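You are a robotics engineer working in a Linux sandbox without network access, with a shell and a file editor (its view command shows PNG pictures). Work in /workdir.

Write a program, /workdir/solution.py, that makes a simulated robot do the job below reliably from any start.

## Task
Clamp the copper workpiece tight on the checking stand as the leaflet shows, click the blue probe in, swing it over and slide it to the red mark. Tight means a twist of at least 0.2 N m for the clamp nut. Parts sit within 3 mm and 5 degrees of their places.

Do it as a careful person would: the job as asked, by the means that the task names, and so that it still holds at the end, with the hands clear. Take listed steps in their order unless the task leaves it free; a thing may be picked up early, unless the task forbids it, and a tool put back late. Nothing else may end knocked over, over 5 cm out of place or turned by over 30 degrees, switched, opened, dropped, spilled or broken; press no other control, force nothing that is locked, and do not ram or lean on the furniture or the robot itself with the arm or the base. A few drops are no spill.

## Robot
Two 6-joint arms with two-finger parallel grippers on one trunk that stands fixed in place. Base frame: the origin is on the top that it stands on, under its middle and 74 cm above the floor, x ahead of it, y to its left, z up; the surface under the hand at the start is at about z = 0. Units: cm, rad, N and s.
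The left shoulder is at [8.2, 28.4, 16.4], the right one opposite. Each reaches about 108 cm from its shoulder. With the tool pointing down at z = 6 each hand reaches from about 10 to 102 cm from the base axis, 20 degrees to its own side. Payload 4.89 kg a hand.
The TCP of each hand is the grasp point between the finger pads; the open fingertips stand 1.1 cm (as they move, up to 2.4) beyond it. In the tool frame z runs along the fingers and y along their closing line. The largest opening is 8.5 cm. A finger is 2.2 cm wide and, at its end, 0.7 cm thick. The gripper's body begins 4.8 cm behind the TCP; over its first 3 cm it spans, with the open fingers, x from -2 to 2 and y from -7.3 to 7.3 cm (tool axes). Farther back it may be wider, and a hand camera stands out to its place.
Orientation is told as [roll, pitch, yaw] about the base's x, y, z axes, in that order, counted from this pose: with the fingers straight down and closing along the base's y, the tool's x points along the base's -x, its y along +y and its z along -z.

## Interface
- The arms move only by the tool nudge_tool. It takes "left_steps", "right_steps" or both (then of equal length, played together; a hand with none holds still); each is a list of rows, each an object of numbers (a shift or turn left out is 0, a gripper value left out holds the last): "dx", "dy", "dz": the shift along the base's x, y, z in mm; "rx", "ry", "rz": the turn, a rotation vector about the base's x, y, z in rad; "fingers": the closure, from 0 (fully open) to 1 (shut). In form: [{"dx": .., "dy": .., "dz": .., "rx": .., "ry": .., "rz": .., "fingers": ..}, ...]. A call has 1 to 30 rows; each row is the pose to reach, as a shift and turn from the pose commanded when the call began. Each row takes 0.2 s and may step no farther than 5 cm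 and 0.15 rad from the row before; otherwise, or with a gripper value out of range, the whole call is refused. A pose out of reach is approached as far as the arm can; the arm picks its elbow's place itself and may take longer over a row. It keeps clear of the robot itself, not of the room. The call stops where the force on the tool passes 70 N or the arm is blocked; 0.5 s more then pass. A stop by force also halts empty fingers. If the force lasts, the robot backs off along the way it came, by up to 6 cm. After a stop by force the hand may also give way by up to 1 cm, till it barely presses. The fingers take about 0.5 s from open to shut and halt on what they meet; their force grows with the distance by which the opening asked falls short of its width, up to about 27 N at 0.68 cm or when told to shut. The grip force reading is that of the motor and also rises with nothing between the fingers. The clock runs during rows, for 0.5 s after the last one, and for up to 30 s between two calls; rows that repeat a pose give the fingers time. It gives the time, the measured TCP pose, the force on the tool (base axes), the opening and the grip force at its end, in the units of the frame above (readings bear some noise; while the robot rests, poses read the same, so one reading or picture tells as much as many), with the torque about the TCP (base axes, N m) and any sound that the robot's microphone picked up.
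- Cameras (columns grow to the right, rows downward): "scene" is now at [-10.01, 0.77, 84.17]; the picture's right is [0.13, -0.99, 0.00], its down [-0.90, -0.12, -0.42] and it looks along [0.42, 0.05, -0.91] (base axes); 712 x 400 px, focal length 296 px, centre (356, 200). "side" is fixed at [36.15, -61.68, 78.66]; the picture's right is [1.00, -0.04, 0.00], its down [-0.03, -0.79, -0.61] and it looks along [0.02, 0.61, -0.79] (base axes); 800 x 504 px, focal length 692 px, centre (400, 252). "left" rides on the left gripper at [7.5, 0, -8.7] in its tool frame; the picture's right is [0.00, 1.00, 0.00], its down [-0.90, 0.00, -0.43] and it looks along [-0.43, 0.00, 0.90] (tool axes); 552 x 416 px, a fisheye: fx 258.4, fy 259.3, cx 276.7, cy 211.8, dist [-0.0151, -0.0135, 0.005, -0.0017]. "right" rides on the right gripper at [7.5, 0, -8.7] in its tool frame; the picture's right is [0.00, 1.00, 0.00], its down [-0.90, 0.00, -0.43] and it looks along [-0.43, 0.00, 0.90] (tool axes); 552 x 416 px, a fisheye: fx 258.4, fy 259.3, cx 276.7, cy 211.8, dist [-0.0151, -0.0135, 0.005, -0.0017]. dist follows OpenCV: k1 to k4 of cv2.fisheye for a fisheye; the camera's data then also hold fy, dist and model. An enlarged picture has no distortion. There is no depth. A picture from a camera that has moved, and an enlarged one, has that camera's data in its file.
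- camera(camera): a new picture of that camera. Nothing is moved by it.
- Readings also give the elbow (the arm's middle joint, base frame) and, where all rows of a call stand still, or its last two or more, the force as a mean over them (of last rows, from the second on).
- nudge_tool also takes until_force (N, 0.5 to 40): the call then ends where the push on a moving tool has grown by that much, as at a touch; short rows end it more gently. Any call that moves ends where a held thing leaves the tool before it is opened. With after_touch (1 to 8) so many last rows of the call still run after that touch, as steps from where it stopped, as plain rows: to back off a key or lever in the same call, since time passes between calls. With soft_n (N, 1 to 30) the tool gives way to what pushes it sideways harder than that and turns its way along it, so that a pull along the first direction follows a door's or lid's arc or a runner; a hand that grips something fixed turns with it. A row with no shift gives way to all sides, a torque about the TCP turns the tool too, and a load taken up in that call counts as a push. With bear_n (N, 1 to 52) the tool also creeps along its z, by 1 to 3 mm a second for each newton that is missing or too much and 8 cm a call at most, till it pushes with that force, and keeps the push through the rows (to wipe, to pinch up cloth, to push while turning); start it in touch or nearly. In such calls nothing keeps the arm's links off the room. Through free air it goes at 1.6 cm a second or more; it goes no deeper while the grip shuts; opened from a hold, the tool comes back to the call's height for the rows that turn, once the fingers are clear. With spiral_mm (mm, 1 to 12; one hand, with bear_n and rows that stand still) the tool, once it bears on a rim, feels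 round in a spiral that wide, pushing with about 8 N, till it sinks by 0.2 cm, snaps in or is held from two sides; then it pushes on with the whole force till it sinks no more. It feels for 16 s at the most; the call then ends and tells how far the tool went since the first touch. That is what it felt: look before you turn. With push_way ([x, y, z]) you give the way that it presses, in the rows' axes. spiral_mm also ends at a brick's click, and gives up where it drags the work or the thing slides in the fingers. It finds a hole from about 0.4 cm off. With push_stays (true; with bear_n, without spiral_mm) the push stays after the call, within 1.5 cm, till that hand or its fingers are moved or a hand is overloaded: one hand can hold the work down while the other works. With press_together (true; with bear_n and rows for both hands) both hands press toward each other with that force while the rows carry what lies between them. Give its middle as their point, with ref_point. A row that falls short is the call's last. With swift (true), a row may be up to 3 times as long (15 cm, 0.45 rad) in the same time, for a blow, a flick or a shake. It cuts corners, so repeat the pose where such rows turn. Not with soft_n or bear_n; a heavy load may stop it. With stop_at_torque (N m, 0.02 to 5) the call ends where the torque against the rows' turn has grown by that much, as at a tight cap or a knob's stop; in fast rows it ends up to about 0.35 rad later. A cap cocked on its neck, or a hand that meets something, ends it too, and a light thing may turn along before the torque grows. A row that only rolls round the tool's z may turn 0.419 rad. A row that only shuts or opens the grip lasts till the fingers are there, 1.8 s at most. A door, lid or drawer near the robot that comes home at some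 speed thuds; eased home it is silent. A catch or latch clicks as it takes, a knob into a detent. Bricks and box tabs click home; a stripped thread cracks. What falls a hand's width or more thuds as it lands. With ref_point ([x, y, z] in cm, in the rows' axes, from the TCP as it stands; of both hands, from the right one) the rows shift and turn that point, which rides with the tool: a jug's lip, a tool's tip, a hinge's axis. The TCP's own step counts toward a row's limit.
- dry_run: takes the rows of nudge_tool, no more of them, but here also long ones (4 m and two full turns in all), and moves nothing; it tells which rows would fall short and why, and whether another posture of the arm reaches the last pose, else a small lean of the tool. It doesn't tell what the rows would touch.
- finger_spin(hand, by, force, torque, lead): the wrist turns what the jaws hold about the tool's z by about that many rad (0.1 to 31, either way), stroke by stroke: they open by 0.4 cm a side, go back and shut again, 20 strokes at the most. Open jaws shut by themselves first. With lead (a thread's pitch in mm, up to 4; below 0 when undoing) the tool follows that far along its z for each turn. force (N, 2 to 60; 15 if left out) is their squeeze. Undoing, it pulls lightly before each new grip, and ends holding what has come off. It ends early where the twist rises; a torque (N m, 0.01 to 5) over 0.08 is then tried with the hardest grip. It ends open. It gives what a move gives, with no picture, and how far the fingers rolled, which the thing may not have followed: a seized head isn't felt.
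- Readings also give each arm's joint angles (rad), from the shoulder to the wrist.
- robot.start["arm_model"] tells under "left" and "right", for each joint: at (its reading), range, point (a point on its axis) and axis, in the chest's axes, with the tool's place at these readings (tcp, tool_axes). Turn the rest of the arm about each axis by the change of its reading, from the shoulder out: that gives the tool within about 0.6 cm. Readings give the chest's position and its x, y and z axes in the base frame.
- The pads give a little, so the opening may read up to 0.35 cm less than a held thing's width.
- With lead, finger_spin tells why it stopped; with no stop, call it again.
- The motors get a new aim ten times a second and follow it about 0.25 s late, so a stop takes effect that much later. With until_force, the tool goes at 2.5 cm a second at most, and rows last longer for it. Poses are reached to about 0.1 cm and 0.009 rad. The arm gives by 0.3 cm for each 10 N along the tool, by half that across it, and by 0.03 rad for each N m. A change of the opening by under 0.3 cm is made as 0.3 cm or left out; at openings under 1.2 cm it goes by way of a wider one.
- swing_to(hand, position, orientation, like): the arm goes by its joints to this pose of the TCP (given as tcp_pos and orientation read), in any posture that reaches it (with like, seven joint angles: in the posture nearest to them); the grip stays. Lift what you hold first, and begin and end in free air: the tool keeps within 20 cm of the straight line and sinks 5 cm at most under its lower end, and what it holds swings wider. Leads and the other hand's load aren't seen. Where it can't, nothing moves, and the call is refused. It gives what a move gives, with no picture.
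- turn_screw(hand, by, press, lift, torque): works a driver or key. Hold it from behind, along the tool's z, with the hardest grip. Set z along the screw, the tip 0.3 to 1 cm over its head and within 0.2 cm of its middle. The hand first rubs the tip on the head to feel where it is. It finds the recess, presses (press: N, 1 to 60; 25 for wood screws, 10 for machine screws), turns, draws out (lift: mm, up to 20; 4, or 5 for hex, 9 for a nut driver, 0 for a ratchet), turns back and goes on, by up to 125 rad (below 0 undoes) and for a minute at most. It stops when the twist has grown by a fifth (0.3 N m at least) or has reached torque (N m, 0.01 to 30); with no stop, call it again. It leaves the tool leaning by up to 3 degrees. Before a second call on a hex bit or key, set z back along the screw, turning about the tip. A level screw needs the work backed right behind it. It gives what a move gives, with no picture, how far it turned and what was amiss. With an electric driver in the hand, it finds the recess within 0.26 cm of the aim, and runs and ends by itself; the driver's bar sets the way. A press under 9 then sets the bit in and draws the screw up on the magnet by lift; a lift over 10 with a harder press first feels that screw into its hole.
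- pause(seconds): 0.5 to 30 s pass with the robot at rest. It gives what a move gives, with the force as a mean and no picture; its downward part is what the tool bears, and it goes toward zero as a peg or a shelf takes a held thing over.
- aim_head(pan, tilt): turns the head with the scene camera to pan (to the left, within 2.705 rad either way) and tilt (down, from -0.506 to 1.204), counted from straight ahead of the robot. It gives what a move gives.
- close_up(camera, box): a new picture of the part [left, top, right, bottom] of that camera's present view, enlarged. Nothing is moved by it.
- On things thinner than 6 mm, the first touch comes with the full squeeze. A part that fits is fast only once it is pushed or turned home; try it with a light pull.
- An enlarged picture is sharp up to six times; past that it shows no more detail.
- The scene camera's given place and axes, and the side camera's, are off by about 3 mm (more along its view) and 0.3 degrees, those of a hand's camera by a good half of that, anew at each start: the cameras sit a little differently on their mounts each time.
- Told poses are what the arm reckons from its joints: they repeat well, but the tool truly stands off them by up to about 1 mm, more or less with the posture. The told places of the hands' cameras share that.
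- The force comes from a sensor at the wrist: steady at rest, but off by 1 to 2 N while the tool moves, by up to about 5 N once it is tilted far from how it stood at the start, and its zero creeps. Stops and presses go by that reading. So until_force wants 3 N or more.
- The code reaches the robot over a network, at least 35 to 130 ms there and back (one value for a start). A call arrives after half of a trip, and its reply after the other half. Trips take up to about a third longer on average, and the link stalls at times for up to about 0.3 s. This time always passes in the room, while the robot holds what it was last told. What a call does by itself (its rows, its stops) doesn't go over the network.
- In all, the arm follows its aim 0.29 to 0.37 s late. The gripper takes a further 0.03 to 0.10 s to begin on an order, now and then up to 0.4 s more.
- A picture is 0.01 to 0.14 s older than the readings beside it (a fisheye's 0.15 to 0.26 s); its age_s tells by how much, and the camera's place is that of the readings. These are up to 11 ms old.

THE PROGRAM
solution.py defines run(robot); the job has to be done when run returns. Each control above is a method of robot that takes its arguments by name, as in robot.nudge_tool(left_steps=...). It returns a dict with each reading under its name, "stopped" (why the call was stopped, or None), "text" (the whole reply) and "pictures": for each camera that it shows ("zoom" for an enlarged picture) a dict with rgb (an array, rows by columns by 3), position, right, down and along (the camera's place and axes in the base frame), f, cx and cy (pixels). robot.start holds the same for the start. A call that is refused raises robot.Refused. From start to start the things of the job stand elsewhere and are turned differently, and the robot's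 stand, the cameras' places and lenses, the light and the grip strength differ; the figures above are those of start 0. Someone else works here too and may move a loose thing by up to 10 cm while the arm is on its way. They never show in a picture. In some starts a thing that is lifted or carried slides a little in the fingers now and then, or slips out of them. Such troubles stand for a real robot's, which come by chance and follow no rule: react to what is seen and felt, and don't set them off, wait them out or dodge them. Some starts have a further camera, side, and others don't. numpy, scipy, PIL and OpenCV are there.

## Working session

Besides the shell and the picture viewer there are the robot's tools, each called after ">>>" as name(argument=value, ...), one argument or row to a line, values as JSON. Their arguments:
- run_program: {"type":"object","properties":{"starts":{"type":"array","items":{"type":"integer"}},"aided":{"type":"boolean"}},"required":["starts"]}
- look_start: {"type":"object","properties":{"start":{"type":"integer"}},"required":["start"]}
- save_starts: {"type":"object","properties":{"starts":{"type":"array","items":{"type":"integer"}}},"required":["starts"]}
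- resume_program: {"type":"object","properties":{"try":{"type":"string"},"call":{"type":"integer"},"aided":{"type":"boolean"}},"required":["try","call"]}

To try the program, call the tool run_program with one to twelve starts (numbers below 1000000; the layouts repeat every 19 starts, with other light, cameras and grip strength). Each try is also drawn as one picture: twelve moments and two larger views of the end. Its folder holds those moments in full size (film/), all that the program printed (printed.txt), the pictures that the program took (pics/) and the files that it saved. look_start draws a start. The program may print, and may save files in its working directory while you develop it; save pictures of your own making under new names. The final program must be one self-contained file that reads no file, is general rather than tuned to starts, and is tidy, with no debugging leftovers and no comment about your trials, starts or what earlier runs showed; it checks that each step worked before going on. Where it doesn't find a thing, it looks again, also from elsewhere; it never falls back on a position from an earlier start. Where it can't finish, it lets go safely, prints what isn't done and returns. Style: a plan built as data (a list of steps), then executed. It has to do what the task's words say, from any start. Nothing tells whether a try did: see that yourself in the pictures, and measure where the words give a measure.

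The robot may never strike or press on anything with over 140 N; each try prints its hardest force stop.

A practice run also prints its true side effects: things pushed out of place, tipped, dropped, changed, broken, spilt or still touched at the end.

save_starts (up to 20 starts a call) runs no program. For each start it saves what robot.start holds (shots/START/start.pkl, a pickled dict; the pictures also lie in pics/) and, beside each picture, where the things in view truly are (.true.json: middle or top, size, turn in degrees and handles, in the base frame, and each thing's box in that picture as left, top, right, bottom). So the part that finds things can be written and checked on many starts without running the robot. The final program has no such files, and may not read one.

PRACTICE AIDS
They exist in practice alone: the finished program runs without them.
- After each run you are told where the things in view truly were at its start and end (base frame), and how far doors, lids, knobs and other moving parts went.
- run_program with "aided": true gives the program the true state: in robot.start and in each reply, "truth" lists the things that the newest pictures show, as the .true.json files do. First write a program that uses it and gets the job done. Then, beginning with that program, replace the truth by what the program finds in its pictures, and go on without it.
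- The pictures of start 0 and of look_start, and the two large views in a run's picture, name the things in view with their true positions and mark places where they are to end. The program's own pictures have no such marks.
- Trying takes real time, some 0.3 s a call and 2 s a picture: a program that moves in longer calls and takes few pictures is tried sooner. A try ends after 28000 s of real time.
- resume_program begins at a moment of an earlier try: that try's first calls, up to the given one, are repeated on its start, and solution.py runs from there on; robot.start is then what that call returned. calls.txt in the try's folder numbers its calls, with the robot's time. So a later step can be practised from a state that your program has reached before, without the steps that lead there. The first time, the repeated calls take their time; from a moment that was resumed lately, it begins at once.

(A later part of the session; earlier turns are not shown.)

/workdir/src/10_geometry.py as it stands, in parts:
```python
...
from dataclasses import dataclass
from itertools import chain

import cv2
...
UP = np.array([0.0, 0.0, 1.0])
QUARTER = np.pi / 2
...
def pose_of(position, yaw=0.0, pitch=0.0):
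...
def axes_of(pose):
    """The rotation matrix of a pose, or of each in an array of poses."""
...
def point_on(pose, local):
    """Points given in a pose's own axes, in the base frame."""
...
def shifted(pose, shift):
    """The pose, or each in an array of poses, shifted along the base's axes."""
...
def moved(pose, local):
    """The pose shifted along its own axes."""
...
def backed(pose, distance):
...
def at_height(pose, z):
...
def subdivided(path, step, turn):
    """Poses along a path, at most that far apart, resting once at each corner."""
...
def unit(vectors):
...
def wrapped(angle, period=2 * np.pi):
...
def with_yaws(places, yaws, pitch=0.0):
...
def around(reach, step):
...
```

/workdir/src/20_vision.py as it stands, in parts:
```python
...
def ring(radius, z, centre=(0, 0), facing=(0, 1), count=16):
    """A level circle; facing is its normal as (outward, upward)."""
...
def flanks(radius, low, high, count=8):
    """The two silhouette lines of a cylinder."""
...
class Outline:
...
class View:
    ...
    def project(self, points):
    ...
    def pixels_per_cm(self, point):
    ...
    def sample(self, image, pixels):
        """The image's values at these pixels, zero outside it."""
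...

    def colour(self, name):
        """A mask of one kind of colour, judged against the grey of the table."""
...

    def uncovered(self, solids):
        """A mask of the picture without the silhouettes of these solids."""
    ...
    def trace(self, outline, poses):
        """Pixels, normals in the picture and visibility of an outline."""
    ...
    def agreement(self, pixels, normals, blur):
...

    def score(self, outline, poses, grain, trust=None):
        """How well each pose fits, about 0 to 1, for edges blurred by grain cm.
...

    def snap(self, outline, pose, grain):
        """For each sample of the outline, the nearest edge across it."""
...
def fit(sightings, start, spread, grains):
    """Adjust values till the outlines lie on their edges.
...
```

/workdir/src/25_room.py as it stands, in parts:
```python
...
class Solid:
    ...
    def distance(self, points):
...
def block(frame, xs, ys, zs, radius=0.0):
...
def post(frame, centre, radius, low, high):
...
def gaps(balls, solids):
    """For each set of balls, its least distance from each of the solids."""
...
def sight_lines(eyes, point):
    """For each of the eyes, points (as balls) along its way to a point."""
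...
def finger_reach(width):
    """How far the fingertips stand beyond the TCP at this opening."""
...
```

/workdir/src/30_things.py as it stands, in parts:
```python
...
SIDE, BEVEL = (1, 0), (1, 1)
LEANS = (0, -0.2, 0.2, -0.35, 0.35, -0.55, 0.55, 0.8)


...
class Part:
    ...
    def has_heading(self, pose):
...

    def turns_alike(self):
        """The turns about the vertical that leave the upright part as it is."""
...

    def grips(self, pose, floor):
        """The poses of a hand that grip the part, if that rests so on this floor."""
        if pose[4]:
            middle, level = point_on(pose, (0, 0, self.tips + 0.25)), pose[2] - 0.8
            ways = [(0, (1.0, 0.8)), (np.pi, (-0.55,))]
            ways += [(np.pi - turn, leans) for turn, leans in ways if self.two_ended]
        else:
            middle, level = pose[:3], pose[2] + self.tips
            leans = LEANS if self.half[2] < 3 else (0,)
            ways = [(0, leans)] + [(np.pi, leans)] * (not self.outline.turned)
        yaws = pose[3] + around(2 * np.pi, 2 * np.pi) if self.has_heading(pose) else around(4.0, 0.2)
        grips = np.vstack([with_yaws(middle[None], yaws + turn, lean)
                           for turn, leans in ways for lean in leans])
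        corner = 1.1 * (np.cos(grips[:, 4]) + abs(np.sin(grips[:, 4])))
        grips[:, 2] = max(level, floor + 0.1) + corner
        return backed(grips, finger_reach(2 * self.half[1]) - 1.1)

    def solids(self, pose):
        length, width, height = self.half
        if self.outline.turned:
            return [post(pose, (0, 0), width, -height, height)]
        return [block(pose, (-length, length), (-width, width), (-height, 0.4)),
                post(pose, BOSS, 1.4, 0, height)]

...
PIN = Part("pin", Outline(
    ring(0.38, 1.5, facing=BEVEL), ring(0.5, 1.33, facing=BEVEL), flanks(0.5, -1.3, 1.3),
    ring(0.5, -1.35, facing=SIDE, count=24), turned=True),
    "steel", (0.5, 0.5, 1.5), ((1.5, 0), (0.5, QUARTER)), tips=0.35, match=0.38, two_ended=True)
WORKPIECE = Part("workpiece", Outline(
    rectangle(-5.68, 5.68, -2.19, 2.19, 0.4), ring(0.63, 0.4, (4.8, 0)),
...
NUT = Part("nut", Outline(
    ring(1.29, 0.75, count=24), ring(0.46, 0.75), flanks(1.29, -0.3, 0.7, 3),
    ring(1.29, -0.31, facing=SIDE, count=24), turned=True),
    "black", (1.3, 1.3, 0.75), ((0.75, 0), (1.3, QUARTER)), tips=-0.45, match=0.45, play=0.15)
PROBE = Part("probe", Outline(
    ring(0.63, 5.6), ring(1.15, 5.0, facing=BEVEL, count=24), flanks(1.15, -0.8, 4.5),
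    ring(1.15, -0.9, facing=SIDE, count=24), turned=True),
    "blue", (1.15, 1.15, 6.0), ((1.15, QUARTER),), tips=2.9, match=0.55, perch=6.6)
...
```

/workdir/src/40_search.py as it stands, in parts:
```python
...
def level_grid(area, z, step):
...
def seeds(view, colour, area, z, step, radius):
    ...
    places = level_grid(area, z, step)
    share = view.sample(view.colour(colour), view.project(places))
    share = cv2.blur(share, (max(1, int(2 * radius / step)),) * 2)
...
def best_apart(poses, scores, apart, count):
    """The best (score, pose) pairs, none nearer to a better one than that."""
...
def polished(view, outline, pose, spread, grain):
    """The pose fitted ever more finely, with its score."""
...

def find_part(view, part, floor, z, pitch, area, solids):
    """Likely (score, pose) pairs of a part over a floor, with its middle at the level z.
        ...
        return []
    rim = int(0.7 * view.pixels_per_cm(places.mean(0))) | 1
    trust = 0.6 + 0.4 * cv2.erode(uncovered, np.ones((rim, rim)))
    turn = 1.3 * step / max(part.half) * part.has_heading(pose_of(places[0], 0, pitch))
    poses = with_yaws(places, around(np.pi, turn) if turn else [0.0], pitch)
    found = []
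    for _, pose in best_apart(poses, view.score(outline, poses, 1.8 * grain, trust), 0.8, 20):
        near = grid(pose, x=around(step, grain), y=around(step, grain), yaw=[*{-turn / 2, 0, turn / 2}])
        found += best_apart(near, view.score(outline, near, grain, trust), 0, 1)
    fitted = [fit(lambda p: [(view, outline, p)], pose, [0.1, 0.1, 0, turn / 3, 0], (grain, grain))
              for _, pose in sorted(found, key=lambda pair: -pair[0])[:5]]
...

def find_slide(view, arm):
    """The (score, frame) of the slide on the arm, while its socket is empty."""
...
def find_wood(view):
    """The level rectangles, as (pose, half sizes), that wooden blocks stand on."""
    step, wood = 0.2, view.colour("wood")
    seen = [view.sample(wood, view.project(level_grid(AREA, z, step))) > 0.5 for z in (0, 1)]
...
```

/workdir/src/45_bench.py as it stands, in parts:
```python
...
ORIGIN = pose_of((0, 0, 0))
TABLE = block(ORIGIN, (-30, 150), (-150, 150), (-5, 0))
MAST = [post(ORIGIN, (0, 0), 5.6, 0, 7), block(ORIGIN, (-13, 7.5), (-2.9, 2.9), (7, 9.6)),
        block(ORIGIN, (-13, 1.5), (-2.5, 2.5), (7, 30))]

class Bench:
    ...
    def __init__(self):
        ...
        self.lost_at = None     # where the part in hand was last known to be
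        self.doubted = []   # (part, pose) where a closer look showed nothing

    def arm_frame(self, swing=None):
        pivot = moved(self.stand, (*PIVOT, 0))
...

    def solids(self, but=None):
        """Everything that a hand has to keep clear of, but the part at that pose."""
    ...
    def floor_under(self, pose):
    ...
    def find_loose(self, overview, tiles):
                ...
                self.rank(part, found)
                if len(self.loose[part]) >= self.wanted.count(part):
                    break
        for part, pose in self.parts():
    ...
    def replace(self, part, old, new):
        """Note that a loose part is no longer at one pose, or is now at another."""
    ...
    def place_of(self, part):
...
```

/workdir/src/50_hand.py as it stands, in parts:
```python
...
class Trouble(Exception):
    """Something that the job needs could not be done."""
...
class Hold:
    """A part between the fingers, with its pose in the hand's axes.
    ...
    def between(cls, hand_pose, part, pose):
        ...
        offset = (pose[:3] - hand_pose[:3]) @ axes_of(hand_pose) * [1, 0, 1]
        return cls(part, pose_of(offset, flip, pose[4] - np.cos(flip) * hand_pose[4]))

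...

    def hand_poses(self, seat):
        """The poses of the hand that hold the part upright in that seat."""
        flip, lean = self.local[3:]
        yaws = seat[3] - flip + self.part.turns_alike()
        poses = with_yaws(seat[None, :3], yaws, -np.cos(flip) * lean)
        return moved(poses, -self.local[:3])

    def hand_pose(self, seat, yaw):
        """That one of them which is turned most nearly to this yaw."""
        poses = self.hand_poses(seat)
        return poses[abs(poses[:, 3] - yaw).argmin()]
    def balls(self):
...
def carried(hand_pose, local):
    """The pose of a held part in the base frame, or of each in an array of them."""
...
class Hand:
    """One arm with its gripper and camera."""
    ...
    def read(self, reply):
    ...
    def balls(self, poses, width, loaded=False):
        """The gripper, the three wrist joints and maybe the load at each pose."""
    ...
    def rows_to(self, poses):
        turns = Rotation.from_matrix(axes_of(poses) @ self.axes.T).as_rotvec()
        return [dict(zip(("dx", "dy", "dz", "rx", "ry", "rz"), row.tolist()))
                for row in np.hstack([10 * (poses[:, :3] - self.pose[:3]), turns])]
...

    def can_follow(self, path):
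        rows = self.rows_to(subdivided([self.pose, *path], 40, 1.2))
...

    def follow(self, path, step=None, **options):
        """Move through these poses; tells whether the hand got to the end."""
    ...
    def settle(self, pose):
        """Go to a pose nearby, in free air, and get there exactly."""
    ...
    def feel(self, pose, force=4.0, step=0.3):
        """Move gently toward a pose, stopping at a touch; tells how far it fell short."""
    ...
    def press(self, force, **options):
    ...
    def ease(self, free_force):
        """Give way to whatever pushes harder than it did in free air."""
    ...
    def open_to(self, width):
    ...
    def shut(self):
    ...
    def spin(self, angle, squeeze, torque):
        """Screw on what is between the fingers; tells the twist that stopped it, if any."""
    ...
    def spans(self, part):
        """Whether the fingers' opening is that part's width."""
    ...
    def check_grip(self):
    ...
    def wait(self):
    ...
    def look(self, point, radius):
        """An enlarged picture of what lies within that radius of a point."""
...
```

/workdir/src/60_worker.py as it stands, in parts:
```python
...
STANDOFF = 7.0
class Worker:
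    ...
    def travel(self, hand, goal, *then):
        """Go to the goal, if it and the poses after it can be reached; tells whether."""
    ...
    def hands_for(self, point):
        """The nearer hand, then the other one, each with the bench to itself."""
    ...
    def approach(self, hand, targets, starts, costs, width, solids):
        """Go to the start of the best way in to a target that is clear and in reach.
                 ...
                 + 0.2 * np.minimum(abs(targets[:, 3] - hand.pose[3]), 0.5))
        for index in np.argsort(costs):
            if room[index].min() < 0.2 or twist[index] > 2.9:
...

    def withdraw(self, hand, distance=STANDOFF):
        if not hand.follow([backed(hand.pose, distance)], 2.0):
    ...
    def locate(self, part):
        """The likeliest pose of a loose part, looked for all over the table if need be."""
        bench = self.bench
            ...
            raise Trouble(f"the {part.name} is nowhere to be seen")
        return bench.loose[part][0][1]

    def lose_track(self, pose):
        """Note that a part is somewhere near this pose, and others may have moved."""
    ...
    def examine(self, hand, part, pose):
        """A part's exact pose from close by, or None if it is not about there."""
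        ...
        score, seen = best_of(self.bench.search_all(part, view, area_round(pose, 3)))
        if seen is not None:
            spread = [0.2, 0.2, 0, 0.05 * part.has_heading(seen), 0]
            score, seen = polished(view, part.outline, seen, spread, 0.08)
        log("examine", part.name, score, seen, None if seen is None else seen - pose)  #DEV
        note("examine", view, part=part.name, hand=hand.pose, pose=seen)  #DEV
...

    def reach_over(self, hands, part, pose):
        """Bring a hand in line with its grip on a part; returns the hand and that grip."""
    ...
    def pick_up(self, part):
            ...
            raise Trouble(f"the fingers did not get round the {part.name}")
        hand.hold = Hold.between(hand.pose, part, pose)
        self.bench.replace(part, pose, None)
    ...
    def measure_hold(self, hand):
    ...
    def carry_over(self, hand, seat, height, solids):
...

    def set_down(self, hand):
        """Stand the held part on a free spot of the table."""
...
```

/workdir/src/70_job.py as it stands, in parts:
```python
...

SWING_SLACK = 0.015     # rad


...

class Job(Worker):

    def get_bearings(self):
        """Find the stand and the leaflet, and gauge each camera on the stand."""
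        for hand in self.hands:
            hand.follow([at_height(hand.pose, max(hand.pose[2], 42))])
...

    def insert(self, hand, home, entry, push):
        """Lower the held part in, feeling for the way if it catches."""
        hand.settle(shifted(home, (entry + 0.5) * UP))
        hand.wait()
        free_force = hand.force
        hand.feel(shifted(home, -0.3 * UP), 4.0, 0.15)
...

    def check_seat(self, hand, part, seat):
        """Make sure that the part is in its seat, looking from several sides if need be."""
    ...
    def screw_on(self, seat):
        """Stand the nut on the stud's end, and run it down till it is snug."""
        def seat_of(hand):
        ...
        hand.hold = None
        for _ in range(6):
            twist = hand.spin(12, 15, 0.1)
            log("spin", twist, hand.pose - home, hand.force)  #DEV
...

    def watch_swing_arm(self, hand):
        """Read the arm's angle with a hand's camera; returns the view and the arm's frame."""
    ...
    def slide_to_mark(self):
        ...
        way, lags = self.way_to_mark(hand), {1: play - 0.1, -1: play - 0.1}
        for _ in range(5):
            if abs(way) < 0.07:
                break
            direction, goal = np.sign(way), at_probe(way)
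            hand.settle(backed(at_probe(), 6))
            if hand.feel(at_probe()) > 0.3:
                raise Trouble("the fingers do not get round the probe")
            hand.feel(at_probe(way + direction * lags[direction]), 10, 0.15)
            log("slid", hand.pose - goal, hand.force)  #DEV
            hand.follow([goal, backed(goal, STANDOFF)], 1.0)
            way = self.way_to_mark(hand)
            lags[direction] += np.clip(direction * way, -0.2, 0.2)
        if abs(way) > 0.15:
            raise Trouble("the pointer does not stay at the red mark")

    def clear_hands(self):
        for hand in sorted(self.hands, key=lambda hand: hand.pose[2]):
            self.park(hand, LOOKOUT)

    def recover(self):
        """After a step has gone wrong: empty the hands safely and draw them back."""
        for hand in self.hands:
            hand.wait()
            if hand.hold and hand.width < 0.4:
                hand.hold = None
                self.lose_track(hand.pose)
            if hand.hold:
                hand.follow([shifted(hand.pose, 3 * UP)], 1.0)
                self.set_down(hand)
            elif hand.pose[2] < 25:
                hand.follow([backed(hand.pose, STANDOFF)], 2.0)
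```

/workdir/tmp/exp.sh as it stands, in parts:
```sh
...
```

```bash
cd /workdir; cat > tmp/ed.py <<'E'
def sub(f, old, new):
    f='/workdir/src/'+f
    s=open(f).read(); assert s.count(old)==1, (f, old, s.count(old)); open(f,'w').write(s.replace(old,new))
def between(f, start, end, new):
    f='/workdir/src/'+f
    s=open(f).read(); assert s.count(start)==1,(f,start,s.count(start)); a=s.index(start); b=s.index(end,a+1) if end else len(s)
    open(f,'w').write(s[:a]+new+s[b:])
E
python3 - <<'E'
import sys; sys.path.insert(0,'tmp')
from ed import *
# ---- vision: cache colour masks
between('20_vision.py','    def colour(self','    def uncovered','''    @cached_property
    def colours(self):
        """A mask for each kind of colour, judged against the grey of the table."""
        rgb = cv2.blur(self.rgb, (3, 3)) + 1
        light = rgb.mean(2)
        tint = rgb / light[..., None]
        tint /= np.median(tint[np.ptp(tint, axis=2) < 0.3], axis=0)
        warm = tint[..., 0] - tint[..., 2]
        green = tint[..., 1] - (tint[..., 0] + tint[..., 2]) / 2
        light = light / np.median(light)
        lit = light > 0.25
        masks = {
            "copper": lit & (warm > 0.65) & (green < -0.03) & (green > -0.35),
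            "wood": lit & (warm > 0.3) & (warm < 0.85) & (green > -0.02),
            "red": (warm > 0.6) & (green < -0.45),
            "yellow": lit & (warm > 0.7) & (green > 0.1),
            "blue": warm < -0.85,
            "slate": lit & (warm < -0.1) & (warm > -0.42),
            "black": light < 0.52,
            "steel": (light > 0.35) & (abs(warm) < 0.25),
        }
        return {name: mask.astype(np.float32) for name, mask in masks.items()}

''')
sub('10_geometry.py','from itertools import chain\n','from functools import cached_property\nfrom itertools import chain\n')
s=open('src/40_search.py').read()
s=s.replace('view.colour(colour)','view.colours[colour]').replace('view.colour("wood")','view.colours["wood"]')
open('src/40_search.py','w').write(s)
sub('40_search.py','''def find_part(view''','''def misgiving(view, part, pose):
    """What speaks against a match: a less usual rest, or signs of something else."""
    doubt = 0.06 * pose[4]
    if part is PIN:
        doubt += 0.15 * sum(max(view.score(edges, pose, 0.08)[0], 0) for edges in PAST_PIN)
        core = view.project(point_on(pose, np.outer((0, 1.5), UP)))
        rim = view.project(pose[:3] + ring(1.9, 0)[:, 0])
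        doubt += 0.3 * (1 - view.sample(view.colours["steel"], core).min())
        doubt += 0.3 * view.sample(view.colours["black"], rim).mean()
    return doubt


def find_part(view''')
between('40_search.py','    fitted = [fit(lambda p: [(view, outline, p)], pose, [0.1','def find_slide','''    fitted = [polished(view, outline, pose, [0.15, 0.15, 0, turn / 3, 0], grain)
              for _, pose in sorted(found, key=lambda pair: -pair[0])[:6]]
    return [(score - misgiving(view, part, pose), pose) for score, pose in fitted]


''')
sub('40_search.py','''    rim = int(0.7 * view.pixels_per_cm(places.mean(0))) | 1
    trust = 0.6 + 0.4 * cv2.erode(uncovered, np.ones((rim, rim)))
''','')
s=open('src/40_search.py').read(); s=s.replace(', trust)',')'); open('src/40_search.py','w').write(s)
between('20_vision.py','    def score(self','    def snap(','''    def score(self, outline, poses, grain):
        """How well each pose fits, about 0 to 1, for edges blurred by grain cm."""
        poses = np.atleast_2d(poses)
        blur = grain * self.pixels_per_cm(poses[:, :3].mean(0))
        scores = []
        for first in range(0, len(poses), 2000):
            pixels, normals, shown = self.trace(outline, poses[first:first + 2000])
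            total = (self.agreement(pixels, normals, blur) * shown).sum(1)
            scores.append(total / np.maximum(shown.sum(1), 1))
        return np.concatenate(scores)

''')
sub('30_things.py','''    ring(0.5, -1.35, facing=SIDE, count=24), turned=True),
    "steel", (0.5, 0.5, 1.5), ((1.5, 0), (0.5, QUARTER)), tips=0.35, match=0.38, two_ended=True)
''','''    ring(0.5, -1.35, facing=SIDE, count=24), ring(0.38, -1.5, facing=(1, -1.5)), turned=True),
    "steel", (0.5, 0.5, 1.5), ((1.5, 0), (0.5, QUARTER)), tips=0.35, match=0.42, two_ended=True)
PAST_PIN = [Outline(flanks(0.5, 2.5 * end, 4.5 * end, 6), turned=True) for end in (1, -1)]
''')
between('30_things.py','    def grips(self','    def solids(self','''    def grips(self, pose, floor):
        """The poses of a hand that grip the part, if that rests so on this floor.

        A part that lies is taken at a slant by its top end, or else across its middle.
        """
        if pose[4]:
            ends = [pose, pose + [0, 0, 0, np.pi, 0]][:1 + self.two_ended]
            ways = [(point_on(end, (0, 0, self.tips + 0.25)), end[3] + turn, lean)
                    for end in ends for turn, lean in SLANTS]
            ways += [(pose[:3], pose[3] + turn, 0) for turn in (0, np.pi)]
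            level = pose[2] - 0.8
        else:
            ways = [(pose[:3], pose[3] + turn, lean)
                    for turn in ([0] if self.outline.turned else [0, np.pi])
                    for lean in (LEANS if self.half[2] < 3 else [0])]
            level = pose[2] + self.tips
        turns = LAPS if self.has_heading(pose) else ANY_YAW
        grips = np.vstack([with_yaws(place[None], yaw + turns, lean) for place, yaw, lean in ways])
        corner = 1.1 * (np.cos(grips[:, 4]) + abs(np.sin(grips[:, 4])))
        grips[:, 2] = max(level, floor + 0.1) + corner
        return backed(grips, finger_reach(2 * self.half[1]) - 1.1)

''')
between('30_things.py','    def turns_alike','    def grips(','')
sub('30_things.py','LEANS = (0, -0.2, 0.2, -0.35, 0.35, -0.55, 0.55, 0.8)\n','''LAPS = around(2 * np.pi, 2 * np.pi)
ANY_YAW = around(4.0, 0.2)
LEANS = (0, -0.2, 0.2, -0.35, 0.35, -0.55, 0.55, 0.8)
SLANTS = ((0, 1.0), (0, 0.8), (np.pi, -0.55), (np.pi, -0.4))    # (turn, lean)
''')
# ---- bench
sub('45_bench.py','''MAST = [post(ORIGIN, (0, 0), 5.6, 0, 7), block(ORIGIN, (-13, 7.5), (-2.9, 2.9), (7, 9.6)),
        block(ORIGIN, (-13, 1.5), (-2.5, 2.5), (7, 30))]''','''TRUNK = [post(ORIGIN, (0, 0), 5.6, 0, 7), block(ORIGIN, (-13, 7.5), (-2.9, 2.9), (7, 9.6)),
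         block(ORIGIN, (-13, 1.5), (-2.5, 2.5), (7, 30)),
         *(post(ORIGIN, (6, y), 12.5, 0, 5) for y in (-42, 42))]''')
sub('45_bench.py','*MAST,','*TRUNK,')
sub('45_bench.py','''                if len(self.loose[part]) >= self.wanted.count(part):
''','''                if sum(part.is_sure(score) for score, _ in self.loose[part]) >= self.wanted.count(part):
''')
sub('30_things.py','''    def grips(self''','''    def is_sure(self, score):
        return score > self.match + 0.15

    def grips(self''')
sub('45_bench.py','''        self.doubted = []   # (part, pose) where a closer look showed nothing
''','''        self.doubted = []   # (part, pose) where a closer look showed nothing
        self.blocked = []   # grips on the way to which the fingers met something
''')
# ---- hand
sub('50_hand.py','''        return cls(part, pose_of(offset, flip, pose[4] - np.cos(flip) * hand_pose[4]))''','''        lean = pose[4] - np.cos(flip) * hand_pose[4]
        return cls(part, pose_of(offset, flip, wrapped(lean, np.pi) if part.two_ended else lean))''')
between('50_hand.py','    def hand_poses(self','    def hand_pose(self','''    def hand_poses(self, seat):
        """The poses of the hand that hold the part in that seat."""
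        flip, lean = self.local[3:]
        yaws = seat[3] - flip + (ANY_YAW if self.part.outline.turned else LAPS)
        if self.part.two_ended:
            seat = seat * [1, 1, 1, 1, np.copysign(1, lean)]
        poses = with_yaws(seat[None, :3], yaws, np.cos(flip) * (seat[4] - lean))
        return moved(poses, -self.local[:3])

''')
sub('50_hand.py','''        return [dict(zip(''','''        long_way = turns[:, 2] * (poses[:, 3] - self.pose[3]) < -0.5
        turns[long_way] -= 2 * np.pi * unit(turns[long_way])
        return [dict(zip(''')
between('50_hand.py','    def can_follow','    def follow(','''    def dry_run(self, path):
        rows = self.rows_to(subdivided([self.pose, *path], 40, 1.2))
        return self.robot.dry_run(**{self.name + "_steps": rows})["text"]

    def can_follow(self, path):
        return "every row is in reach" in self.dry_run(path)

    def may_reach(self, pose):
        return "no clear posture" not in self.dry_run([pose])

''')
# ---- worker
between('60_worker.py','        for index in np.argsort(costs):','    def withdraw','''        costs[(room.min(1) < 0.2) | (twist > 2.9)] = np.inf
        wrists = backed(targets, 24)[:, :3]
        for _ in range(40):
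            index = costs.argmin()
            start, target = starts[index], targets[index]
            if np.isinf(costs[index]):
                break
            if np.linalg.norm(hand.pose - start) < 1.0 and hand.can_follow([start, target]):
                hand.settle(start)
                return index
            if hand.may_reach(target) and self.travel(hand, start, target):
                log("approach", hand.name, target, "room", room[index].min(), "cost", costs[index], "try", _)  #DEV
                return index
            alike = np.linalg.norm(wrists - wrists[index], axis=1) < 3
            costs += np.where(abs(targets[:, 3] - target[3]) < 0.3, np.inf, 3.0) ** alike - 1
        log("no approach", hand.name, targets[0], "tries", _, "room", room.min(1).max())  #DEV
        return None

''')
sub('60_worker.py','''        """The likeliest pose of a loose part, looked for all over the table if need be."""''','''        """The best (score, pose) of a loose part, looked for all over the table if need be."""''')
sub('60_worker.py','        return bench.loose[part][0][1]\n','        return bench.loose[part][0]\n')
sub('60_worker.py','''        if seen is not None:
            spread = [0.2, 0.2, 0, 0.05 * part.has_heading(seen), 0]
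            score, seen = polished(view, part.outline, seen, spread, 0.08)
''','''        if seen is not None:
            spread = [0.2, 0.2, 0, 0.05 * part.has_heading(seen), 0]
            seen = polished(view, part.outline, seen, spread, 0.06)[1]
''')
between('60_worker.py','    def reach_over','        hand.hold = Hold.between','''    def reach_over(self, part, pose):
        """Bring a hand in line with its grip on a part; returns the hand and that grip, or None."""
        grips = part.grips(pose, self.bench.floor_under(pose))
        starts, leans = backed(grips, STANDOFF), abs(grips[:, 4])
        solids = self.bench.solids(but=pose)
        eyes = starts[:, :3] + axes_of(starts) @ Hand.CAMERA
        costs = 12.0 * (leans == 0) if pose[4] else 8 * (leans > 0) + 6 * leans
        costs += 2.0 * (gaps(sight_lines(eyes, pose[:3]), solids).min(1) < 0.5)
        for other in self.bench.blocked:
            costs += 6.0 * ((np.linalg.norm(grips[:, :3] - other[:3], axis=1) < 1.5)
                            & (abs(wrapped(grips[:, 3] - other[3], np.pi)) < 0.5))
        for hand in self.hands_for(pose):
            for play in (0.7, 0.35):
                width = 2 * (part.half[1] + play)
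                if abs(hand.width - width) > 0.3:
                    hand.open_to(width)
                index = self.approach(hand, grips, starts, costs, width, solids)
                if index is not None:
                    return hand, grips[index]
        return None

    def line_up(self, part):
        """Get a hand over a part, as seen from close by; returns the hand, its grip and the part's pose."""
        for _ in range(10):
            score, pose = self.locate(part)
            hand, grip = self.reach_over(part, pose) or (None, None)
            seen = hand and self.examine(hand, part, pose)
            if seen is None:
                self.bench.doubt(part, pose)
                if hand and part.is_sure(score):
                    self.lose_track(pose)
                continue
            self.bench.replace(part, pose, seen)
            shift, turn = seen[:3] - pose[:3], wrapped(seen[3] - pose[3], np.pi) * part.has_heading(seen)
            if np.linalg.norm(shift) < 0.3 and abs(turn) < 0.1:
                return hand, shifted(grip, shift) + [0, 0, 0, turn, 0], seen
        raise Trouble(f"no hand gets at the {part.name}")

    def pick_up(self, part):
        """Find a part, grip it and lift it; returns the hand."""
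        hand, grip, pose = self.line_up(part)
        hand.settle(backed(grip, STANDOFF))
        reached = hand.feel(grip) < 0.3
        if reached:
            hand.shut()
        else:
            self.bench.blocked.append(grip)
        log("gripped", hand.pose, hand.pose - grip, hand.width, hand.force, _G)  #DEV
        if not (reached and hand.spans(part)):
            self.let_go(hand)
            self.lose_track(pose)
            raise Trouble(f"the fingers did not get round the {part.name}")
''')
between('60_worker.py','    def set_down','','''    def lower(self, hand, home, entry, push):
        """Lower the held part till it bears, feeling for the way in if it catches.

        Tells whether it got home.
        """
        hand.settle(shifted(home, (entry + 0.8) * UP))
        hand.wait()
        free_force = hand.force
        hand.feel(shifted(home, -0.5 * UP), 4.0, 0.15)
        log("touch", hand.pose - home, hand.force - free_force, bool(hand.stopped))  #DEV
        hand.press(push)
        log("press", hand.pose - home, hand.force - free_force, bool(hand.stopped))  #DEV
        if entry and hand.pose[2] - home[2] > 0.5:
            hand.press(push, spiral_mm=4)
            log("spiral", hand.pose - home, hand.force - free_force, hand.stopped, hand.text[-300:])  #DEV
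        hand.ease(free_force)
        hand.check_grip()
        return hand.pose[2] - home[2] < 0.5

    def resting_places(self, hand):
        """Where the held part may be left, as (pose, entry): upright if it can be."""
        part, bench = hand.hold.part, self.bench
        if part is PROBE:
            yield from ((at_height(holder.pose, part.perch), 4.0) for holder in bench.holder)
        spots = level_grid(np.array([[16, -20], [44, 22]]), 1.0, 2.0).reshape(-1, 3)
        room = np.min([solid.distance(spots) for solid in bench.solids()[1:]], 0)
        costs = (0.03 * np.linalg.norm(spots - hand.pose[:3], axis=1)
                 + 0.1 * np.maximum(abs(spots[:, 1]) - 10, 0) - np.minimum(room, part.half[0] + 8))
        yaw = bench.stand[3] + np.copysign(QUARTER, np.sin(hand.pose[3] + hand.hold.local[3]))
        for z, pitch in part.rests:
            for _, spot in best_apart(spots, -costs, 5, 4):
                yield pose_of((*spot[:2], z), yaw, pitch), 0

    def set_down(self, hand):
        """Leave the held part where it is safe and can be picked up again."""
        part = hand.hold.part
        for place, entry in self.resting_places(hand):
            yaw = self.carry_over(hand, shifted(place, 0.3 * UP), entry + 2.5, self.bench.solids(but=place))
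            if yaw is None:
                continue
            self.measure_hold(hand)
            if self.lower(hand, hand.hold.hand_pose(place, yaw), entry, 3) or not entry:
                pose = carried(hand.pose, hand.hold.local)
                log("set down", pose, hand.force)  #DEV
                self.let_go(hand)
                self.bench.replace(part, None, pose_of((*pose[:2], place[2]), pose[3], place[4]))
                return
        raise Trouble(f"there is no free spot for the {part.name}")


''')
# ---- job
between('70_job.py','    def insert(self','    def check_seat','''    def insert(self, hand, home, entry, push):
        if not self.lower(hand, home, entry, push):
            raise Trouble(f"the {hand.hold.part.name} does not go in")

''')
between('70_job.py','        for _ in range(6):\n            twist','    def watch_swing_arm','''        for _ in range(5):
            self.twist = hand.spin(12, 15, FIRM_TWIST)
            log("spin", self.twist, hand.pose - home, hand.force)  #DEV
            if self.twist:
                break
            hand.settle(at_height(hand.pose, max(hand.pose[2], home[2] + 0.1)))
        self.withdraw(hand)
        self.check_seat(hand, NUT, seat_of(hand))

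    def tighten(self, needed):
        """Give the nut more strokes, gripped by all its height; then try it with that twist."""
        nut = self.bench.place_of(NUT)
        hand = min(self.hands, key=lambda hand: np.linalg.norm(hand.pose[:3] - nut[:3]))
        grips = with_yaws((nut[:3] + (finger_reach(2.6) - 0.58) * UP)[None], around(1.6, 0.2))
        hand.open_to(3.8)
        index = self.approach(hand, grips, backed(grips, 3), 0, 3.8, self.bench.solids(but=nut))
        if index is None or hand.feel(grips[index]) > 0.3:
            raise Trouble("the fingers do not get round the nut")

        def strokes(depth, angle, torque):
            hand.settle(pose_of(grips[index, :3] - depth * UP, hand.pose[3]))
            return hand.spin(angle, 60, torque)

        for _ in range(3):
            if strokes(0.22, 2.5, FIRM_TWIST) >= FIRM_TWIST:
                break
        self.twist = max(self.twist, strokes(0, 1, needed))
        log("tighten", self.twist, hand.pose, hand.force)  #DEV
        self.withdraw(hand)
        note("nut", hand.look(nut[:3], 3), hand=hand.pose)  #DEV
        if self.twist < needed:
            raise Trouble(f"the nut has not been felt to take a twist of {needed} N m")

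''')
sub('70_job.py','SWING_SLACK = 0.015     # rad\n','FIRM_TWIST = 0.38       # N m\nSWING_SLACK = 0.015     # rad\n')
sub('70_job.py','class Job(Worker):\n','class Job(Worker):\n    """The steps of the job."""\n\n    twist = 0.0     # the most that the nut has been felt to take\n')
sub('70_job.py','"""Stand the nut on the stud\'s end, and run it down till it is snug."""','"""Stand the nut on the stud\'s end, and run it down till it turns no more."""')
E
sh tmp/build.sh
cat > tmp/t_lie.py <<'E'
import sys; sys.path[:0]=['/workdir','/workdir/tmp']
from solution import *
import pickle
class R: start=pickle.load(open('/workdir/shots/0/start.pkl','rb'))
H=Hand(R,'right',[])
for part in (PIN,NUT,PROBE):
  pose=pose_of((22,-10,part.rests[-1][0]),0.3,QUARTER)
  for g in part.grips(pose,0):
    if abs(g[3]-.3)>3.2: continue
    w=2*part.half[1]+1.4
    hold=Hold.between(g,part,pose); out=[gaps(H.balls(shifted(g,.25*UP)[None],w),[TABLE]).min()]
    for z,pitch in part.rests:
        T=hold.hand_poses(pose_of((22,-10,z+.3),0,pitch)); r=gaps(H.balls(shifted(T,.25*UP),w),[TABLE])[:,0]
        out.append((round(r.max(),2),int((r>.2).sum()),round(T[0,4],2),carried(T[0],hold.local)[[2,4]]))
    print(part.name,g[2:],hold.local,*out)
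E
python3 tmp/t_lie.py 2>&1 | sed 's/np.float64//g; s/array//g'
```

```text
pin [2.34 0.3  1.  ] [ 0.62 -0.   -2.44  0.    0.57] 0.50203737053294 ((1.31), 41, (-0.57), ([1.8, 0. ])) ((0.8), 41, (1.0), ([0.8 , 1.57]))
pin [2.59 0.3  0.8 ] [ 0.41 -0.   -2.57  0.    0.77] 0.5279021833460877 ((1.27), 41, (-0.77), ([1.8, 0. ])) ((0.83), 41, (0.8), ([0.8 , 1.57]))
pin [ 2.75 -2.84 -0.55] [-0.07 -0.   -2.6   3.14  1.02] 0.5266825968538105 ((1.29), 41, (1.02), ([1.8, 0. ])) ((0.83), 41, (-0.55), ([0.8 , 1.57]))
pin [ 2.75  3.44 -0.55] [-0.07  0.   -2.6   3.14  1.02] 0.5266825968538105 ((1.29), 41, (1.02), ([1.8, 0. ])) ((0.83), 41, (-0.55), ([0.8 , 1.57]))
pin [ 2.77 -2.84 -0.4 ] [ 0.15 -0.   -2.53  3.14  1.17] 0.5080415256935313 ((1.32), 36, (1.17), ([1.8, 0. ])) ((0.81), 41, (-0.4), ([0.8 , 1.57]))
pin [ 2.77  3.44 -0.4 ] [ 0.15  0.   -2.53  3.14  1.17] 0.5080415256935313 ((1.32), 36, (1.17), ([1.8, 0. ])) ((0.81), 41, (-0.4), ([0.8 , 1.57]))
pin [ 2.34 -2.84  1.  ] [ 0.62  0.   -2.44  3.14 -0.57] 0.50203737053294 ((1.31), 41, (-0.57), ([1.8, 0. ])) ((0.8), 41, (1.0), ([ 0.8 , -1.57]))
pin [2.34 3.44 1.  ] [ 0.62  0.   -2.44  3.14 -0.57] 0.50203737053294 ((1.31), 41, (-0.57), ([1.8, 0. ])) ((0.8), 41, (1.0), ([ 0.8 , -1.57]))
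pin [ 2.59 -2.84  0.8 ] [ 0.41  0.   -2.57  3.14 -0.77] 0.5279021833460877 ((1.27), 41, (-0.77), ([1.8, 0. ])) ((0.83), 41, (0.8), ([ 0.8 , -1.57]))
pin [2.59 3.44 0.8 ] [ 0.41  0.   -2.57  3.14 -0.77] 0.5279021833460877 ((1.27), 41, (-0.77), ([1.8, 0. ])) ((0.83), 41, (0.8), ([ 0.8 , -1.57]))
pin [ 2.75  0.3  -0.55] [-0.07 -0.   -2.6   0.   -1.02] 0.5266825968538105 ((1.29), 41, (1.02), ([1.8, 0. ])) ((0.83), 41, (-0.55), ([ 0.8 , -1.57]))
pin [ 2.77  0.3  -0.4 ] [ 0.15 -0.   -2.53  0.   -1.17] 0.5080415256935313 ((1.32), 32, (1.17), ([1.8, 0. ])) ((0.81), 41, (-0.4), ([ 0.8 , -1.57]))
pin [2.53 0.3  0.  ] [ 0.    0.   -2.03  0.   -1.57] 0.3969208211143695 ((-4.45), 0, (1.57), ([1.8, 0. ])) ((0.7), 41, (0.0), ([ 0.8 , -1.57]))
pin [ 2.53 -2.84  0.  ] [ 0.    0.   -2.03  3.14 -1.57] 0.3969208211143695 ((-4.45), 0, (-1.57), ([1.8, 0. ])) ((0.7), 41, (-0.0), ([ 0.8 , -1.57]))
pin [2.53 3.44 0.  ] [ 0.    0.   -2.03  3.14 -1.57] 0.3969208211143695 ((-4.45), 0, (-1.57), ([1.8, 0. ])) ((0.7), 41, (-0.0), ([ 0.8 , -1.57]))
nut [2.71 0.3  1.  ] [ 0.71  0.   -1.5   0.    0.57] 0.9442237309251369 ((-0.18), 0, (-0.57), ([1.05, 0.  ])) ((1.24), 41, (1.0), ([1.6 , 1.57]))
nut [2.94 0.3  0.8 ] [ 0.68  0.   -1.66  0.    0.77] 0.9823004711360239 ((-0.22), 0, (-0.77), ([1.05, 0.  ])) ((1.28), 41, (0.8), ([1.6 , 1.57]))
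nut [ 3.1  -2.84 -0.55] [-0.54 -0.   -1.78  3.14  1.02] 0.9932470115160812 ((-0.22), 0, (1.02), ([1.05, 0.  ])) ((1.29), 41, (-0.55), ([1.6 , 1.57]))
nut [ 3.1   3.44 -0.55] [-0.54 -0.   -1.78  3.14  1.02] 0.9932470115160812 ((-0.22), 0, (1.02), ([1.05, 0.  ])) ((1.29), 41, (-0.55), ([1.6 , 1.57]))
nut [ 3.12 -2.84 -0.4 ] [-0.43  0.   -1.79  3.14  1.17] 0.9799572118088595 ((-0.2), 0, (1.17), ([1.05, 0.  ])) ((1.28), 41, (-0.4), ([1.6 , 1.57]))
nut [ 3.12  3.44 -0.4 ] [-0.43  0.   -1.79  3.14  1.17] 0.9799572118088595 ((-0.2), 0, (1.17), ([1.05, 0.  ])) ((1.28), 41, (-0.4), ([1.6 , 1.57]))
nut [2.88 0.3  0.  ] [ 0.    0.   -1.58  0.    1.57] 0.875 ((-5.2), 0, (-1.57), ([1.05, 0.  ])) ((1.18), 41, (0.0), ([1.6 , 1.57]))
nut [ 2.88 -2.84  0.  ] [ 0.    0.   -1.58  3.14  1.57] 0.875 ((-5.2), 0, (1.57), ([1.05, 0.  ])) ((1.18), 41, (-0.0), ([1.6 , 1.57]))
nut [2.88 3.44 0.  ] [ 0.    0.   -1.58  3.14  1.57] 0.875 ((-5.2), 0, (1.57), ([1.05, 0.  ])) ((1.18), 41, (-0.0), ([1.6 , 1.57]))
probe [2.57 0.3  1.  ] [-1.1   0.   -4.33  0.    0.57] 0.7880663897121591 ((1.09), 41, (1.0), ([1.45, 1.57]))
probe [2.81 0.3  0.8 ] [-1.65  0.   -4.08  0.    0.77] 0.8243607290911905 ((1.12), 41, (0.8), ([1.45, 1.57]))
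probe [ 2.96 -2.84 -0.55] [ 2.31 -0.   -3.55  3.14  1.02] 0.8335315534887142 ((1.13), 41, (-0.55), ([1.45, 1.57]))
probe [ 2.96  3.44 -0.55] [ 2.31 -0.   -3.55  3.14  1.02] 0.8335315534887142 ((1.13), 41, (-0.55), ([1.45, 1.57]))
probe [ 2.98 -2.84 -0.4 ] [ 2.65 -0.   -3.11  3.14  1.17] 0.8194607050265539 ((1.12), 41, (-0.4), ([1.45, 1.57]))
probe [ 2.98  3.44 -0.4 ] [ 2.65 -0.   -3.11  3.14  1.17] 0.8194607050265539 ((1.12), 41, (-0.4), ([1.45, 1.57]))
probe [2.74 0.3  0.  ] [ 0.    0.   -1.59  0.    1.57] 0.7136038961038955 ((1.01), 41, (0.0), ([1.45, 1.57]))
probe [ 2.74 -2.84  0.  ] [ 0.    0.   -1.59  3.14  1.57] 0.7136038961038955 ((1.01), 41, (-0.0), ([1.45, 1.57]))
probe [2.74 3.44 0.  ] [ 0.    0.   -1.59  3.14  1.57] 0.7136038961038955 ((1.01), 41, (-0.0), ([1.45, 1.57]))
```

```bash
cd /workdir; ls; wc -l src/*
```

```text
pics
runs
shots
solution.py
src
start0
tmp
   89 src/10_geometry.py
  199 src/20_vision.py
   72 src/25_room.py
  135 src/30_things.py
  123 src/40_search.py
  146 src/45_bench.py
  214 src/50_hand.py
  309 src/60_worker.py
  296 src/70_job.py
   44 src/90_plan.py
   34 src/95_dev.py
 1661 total
```

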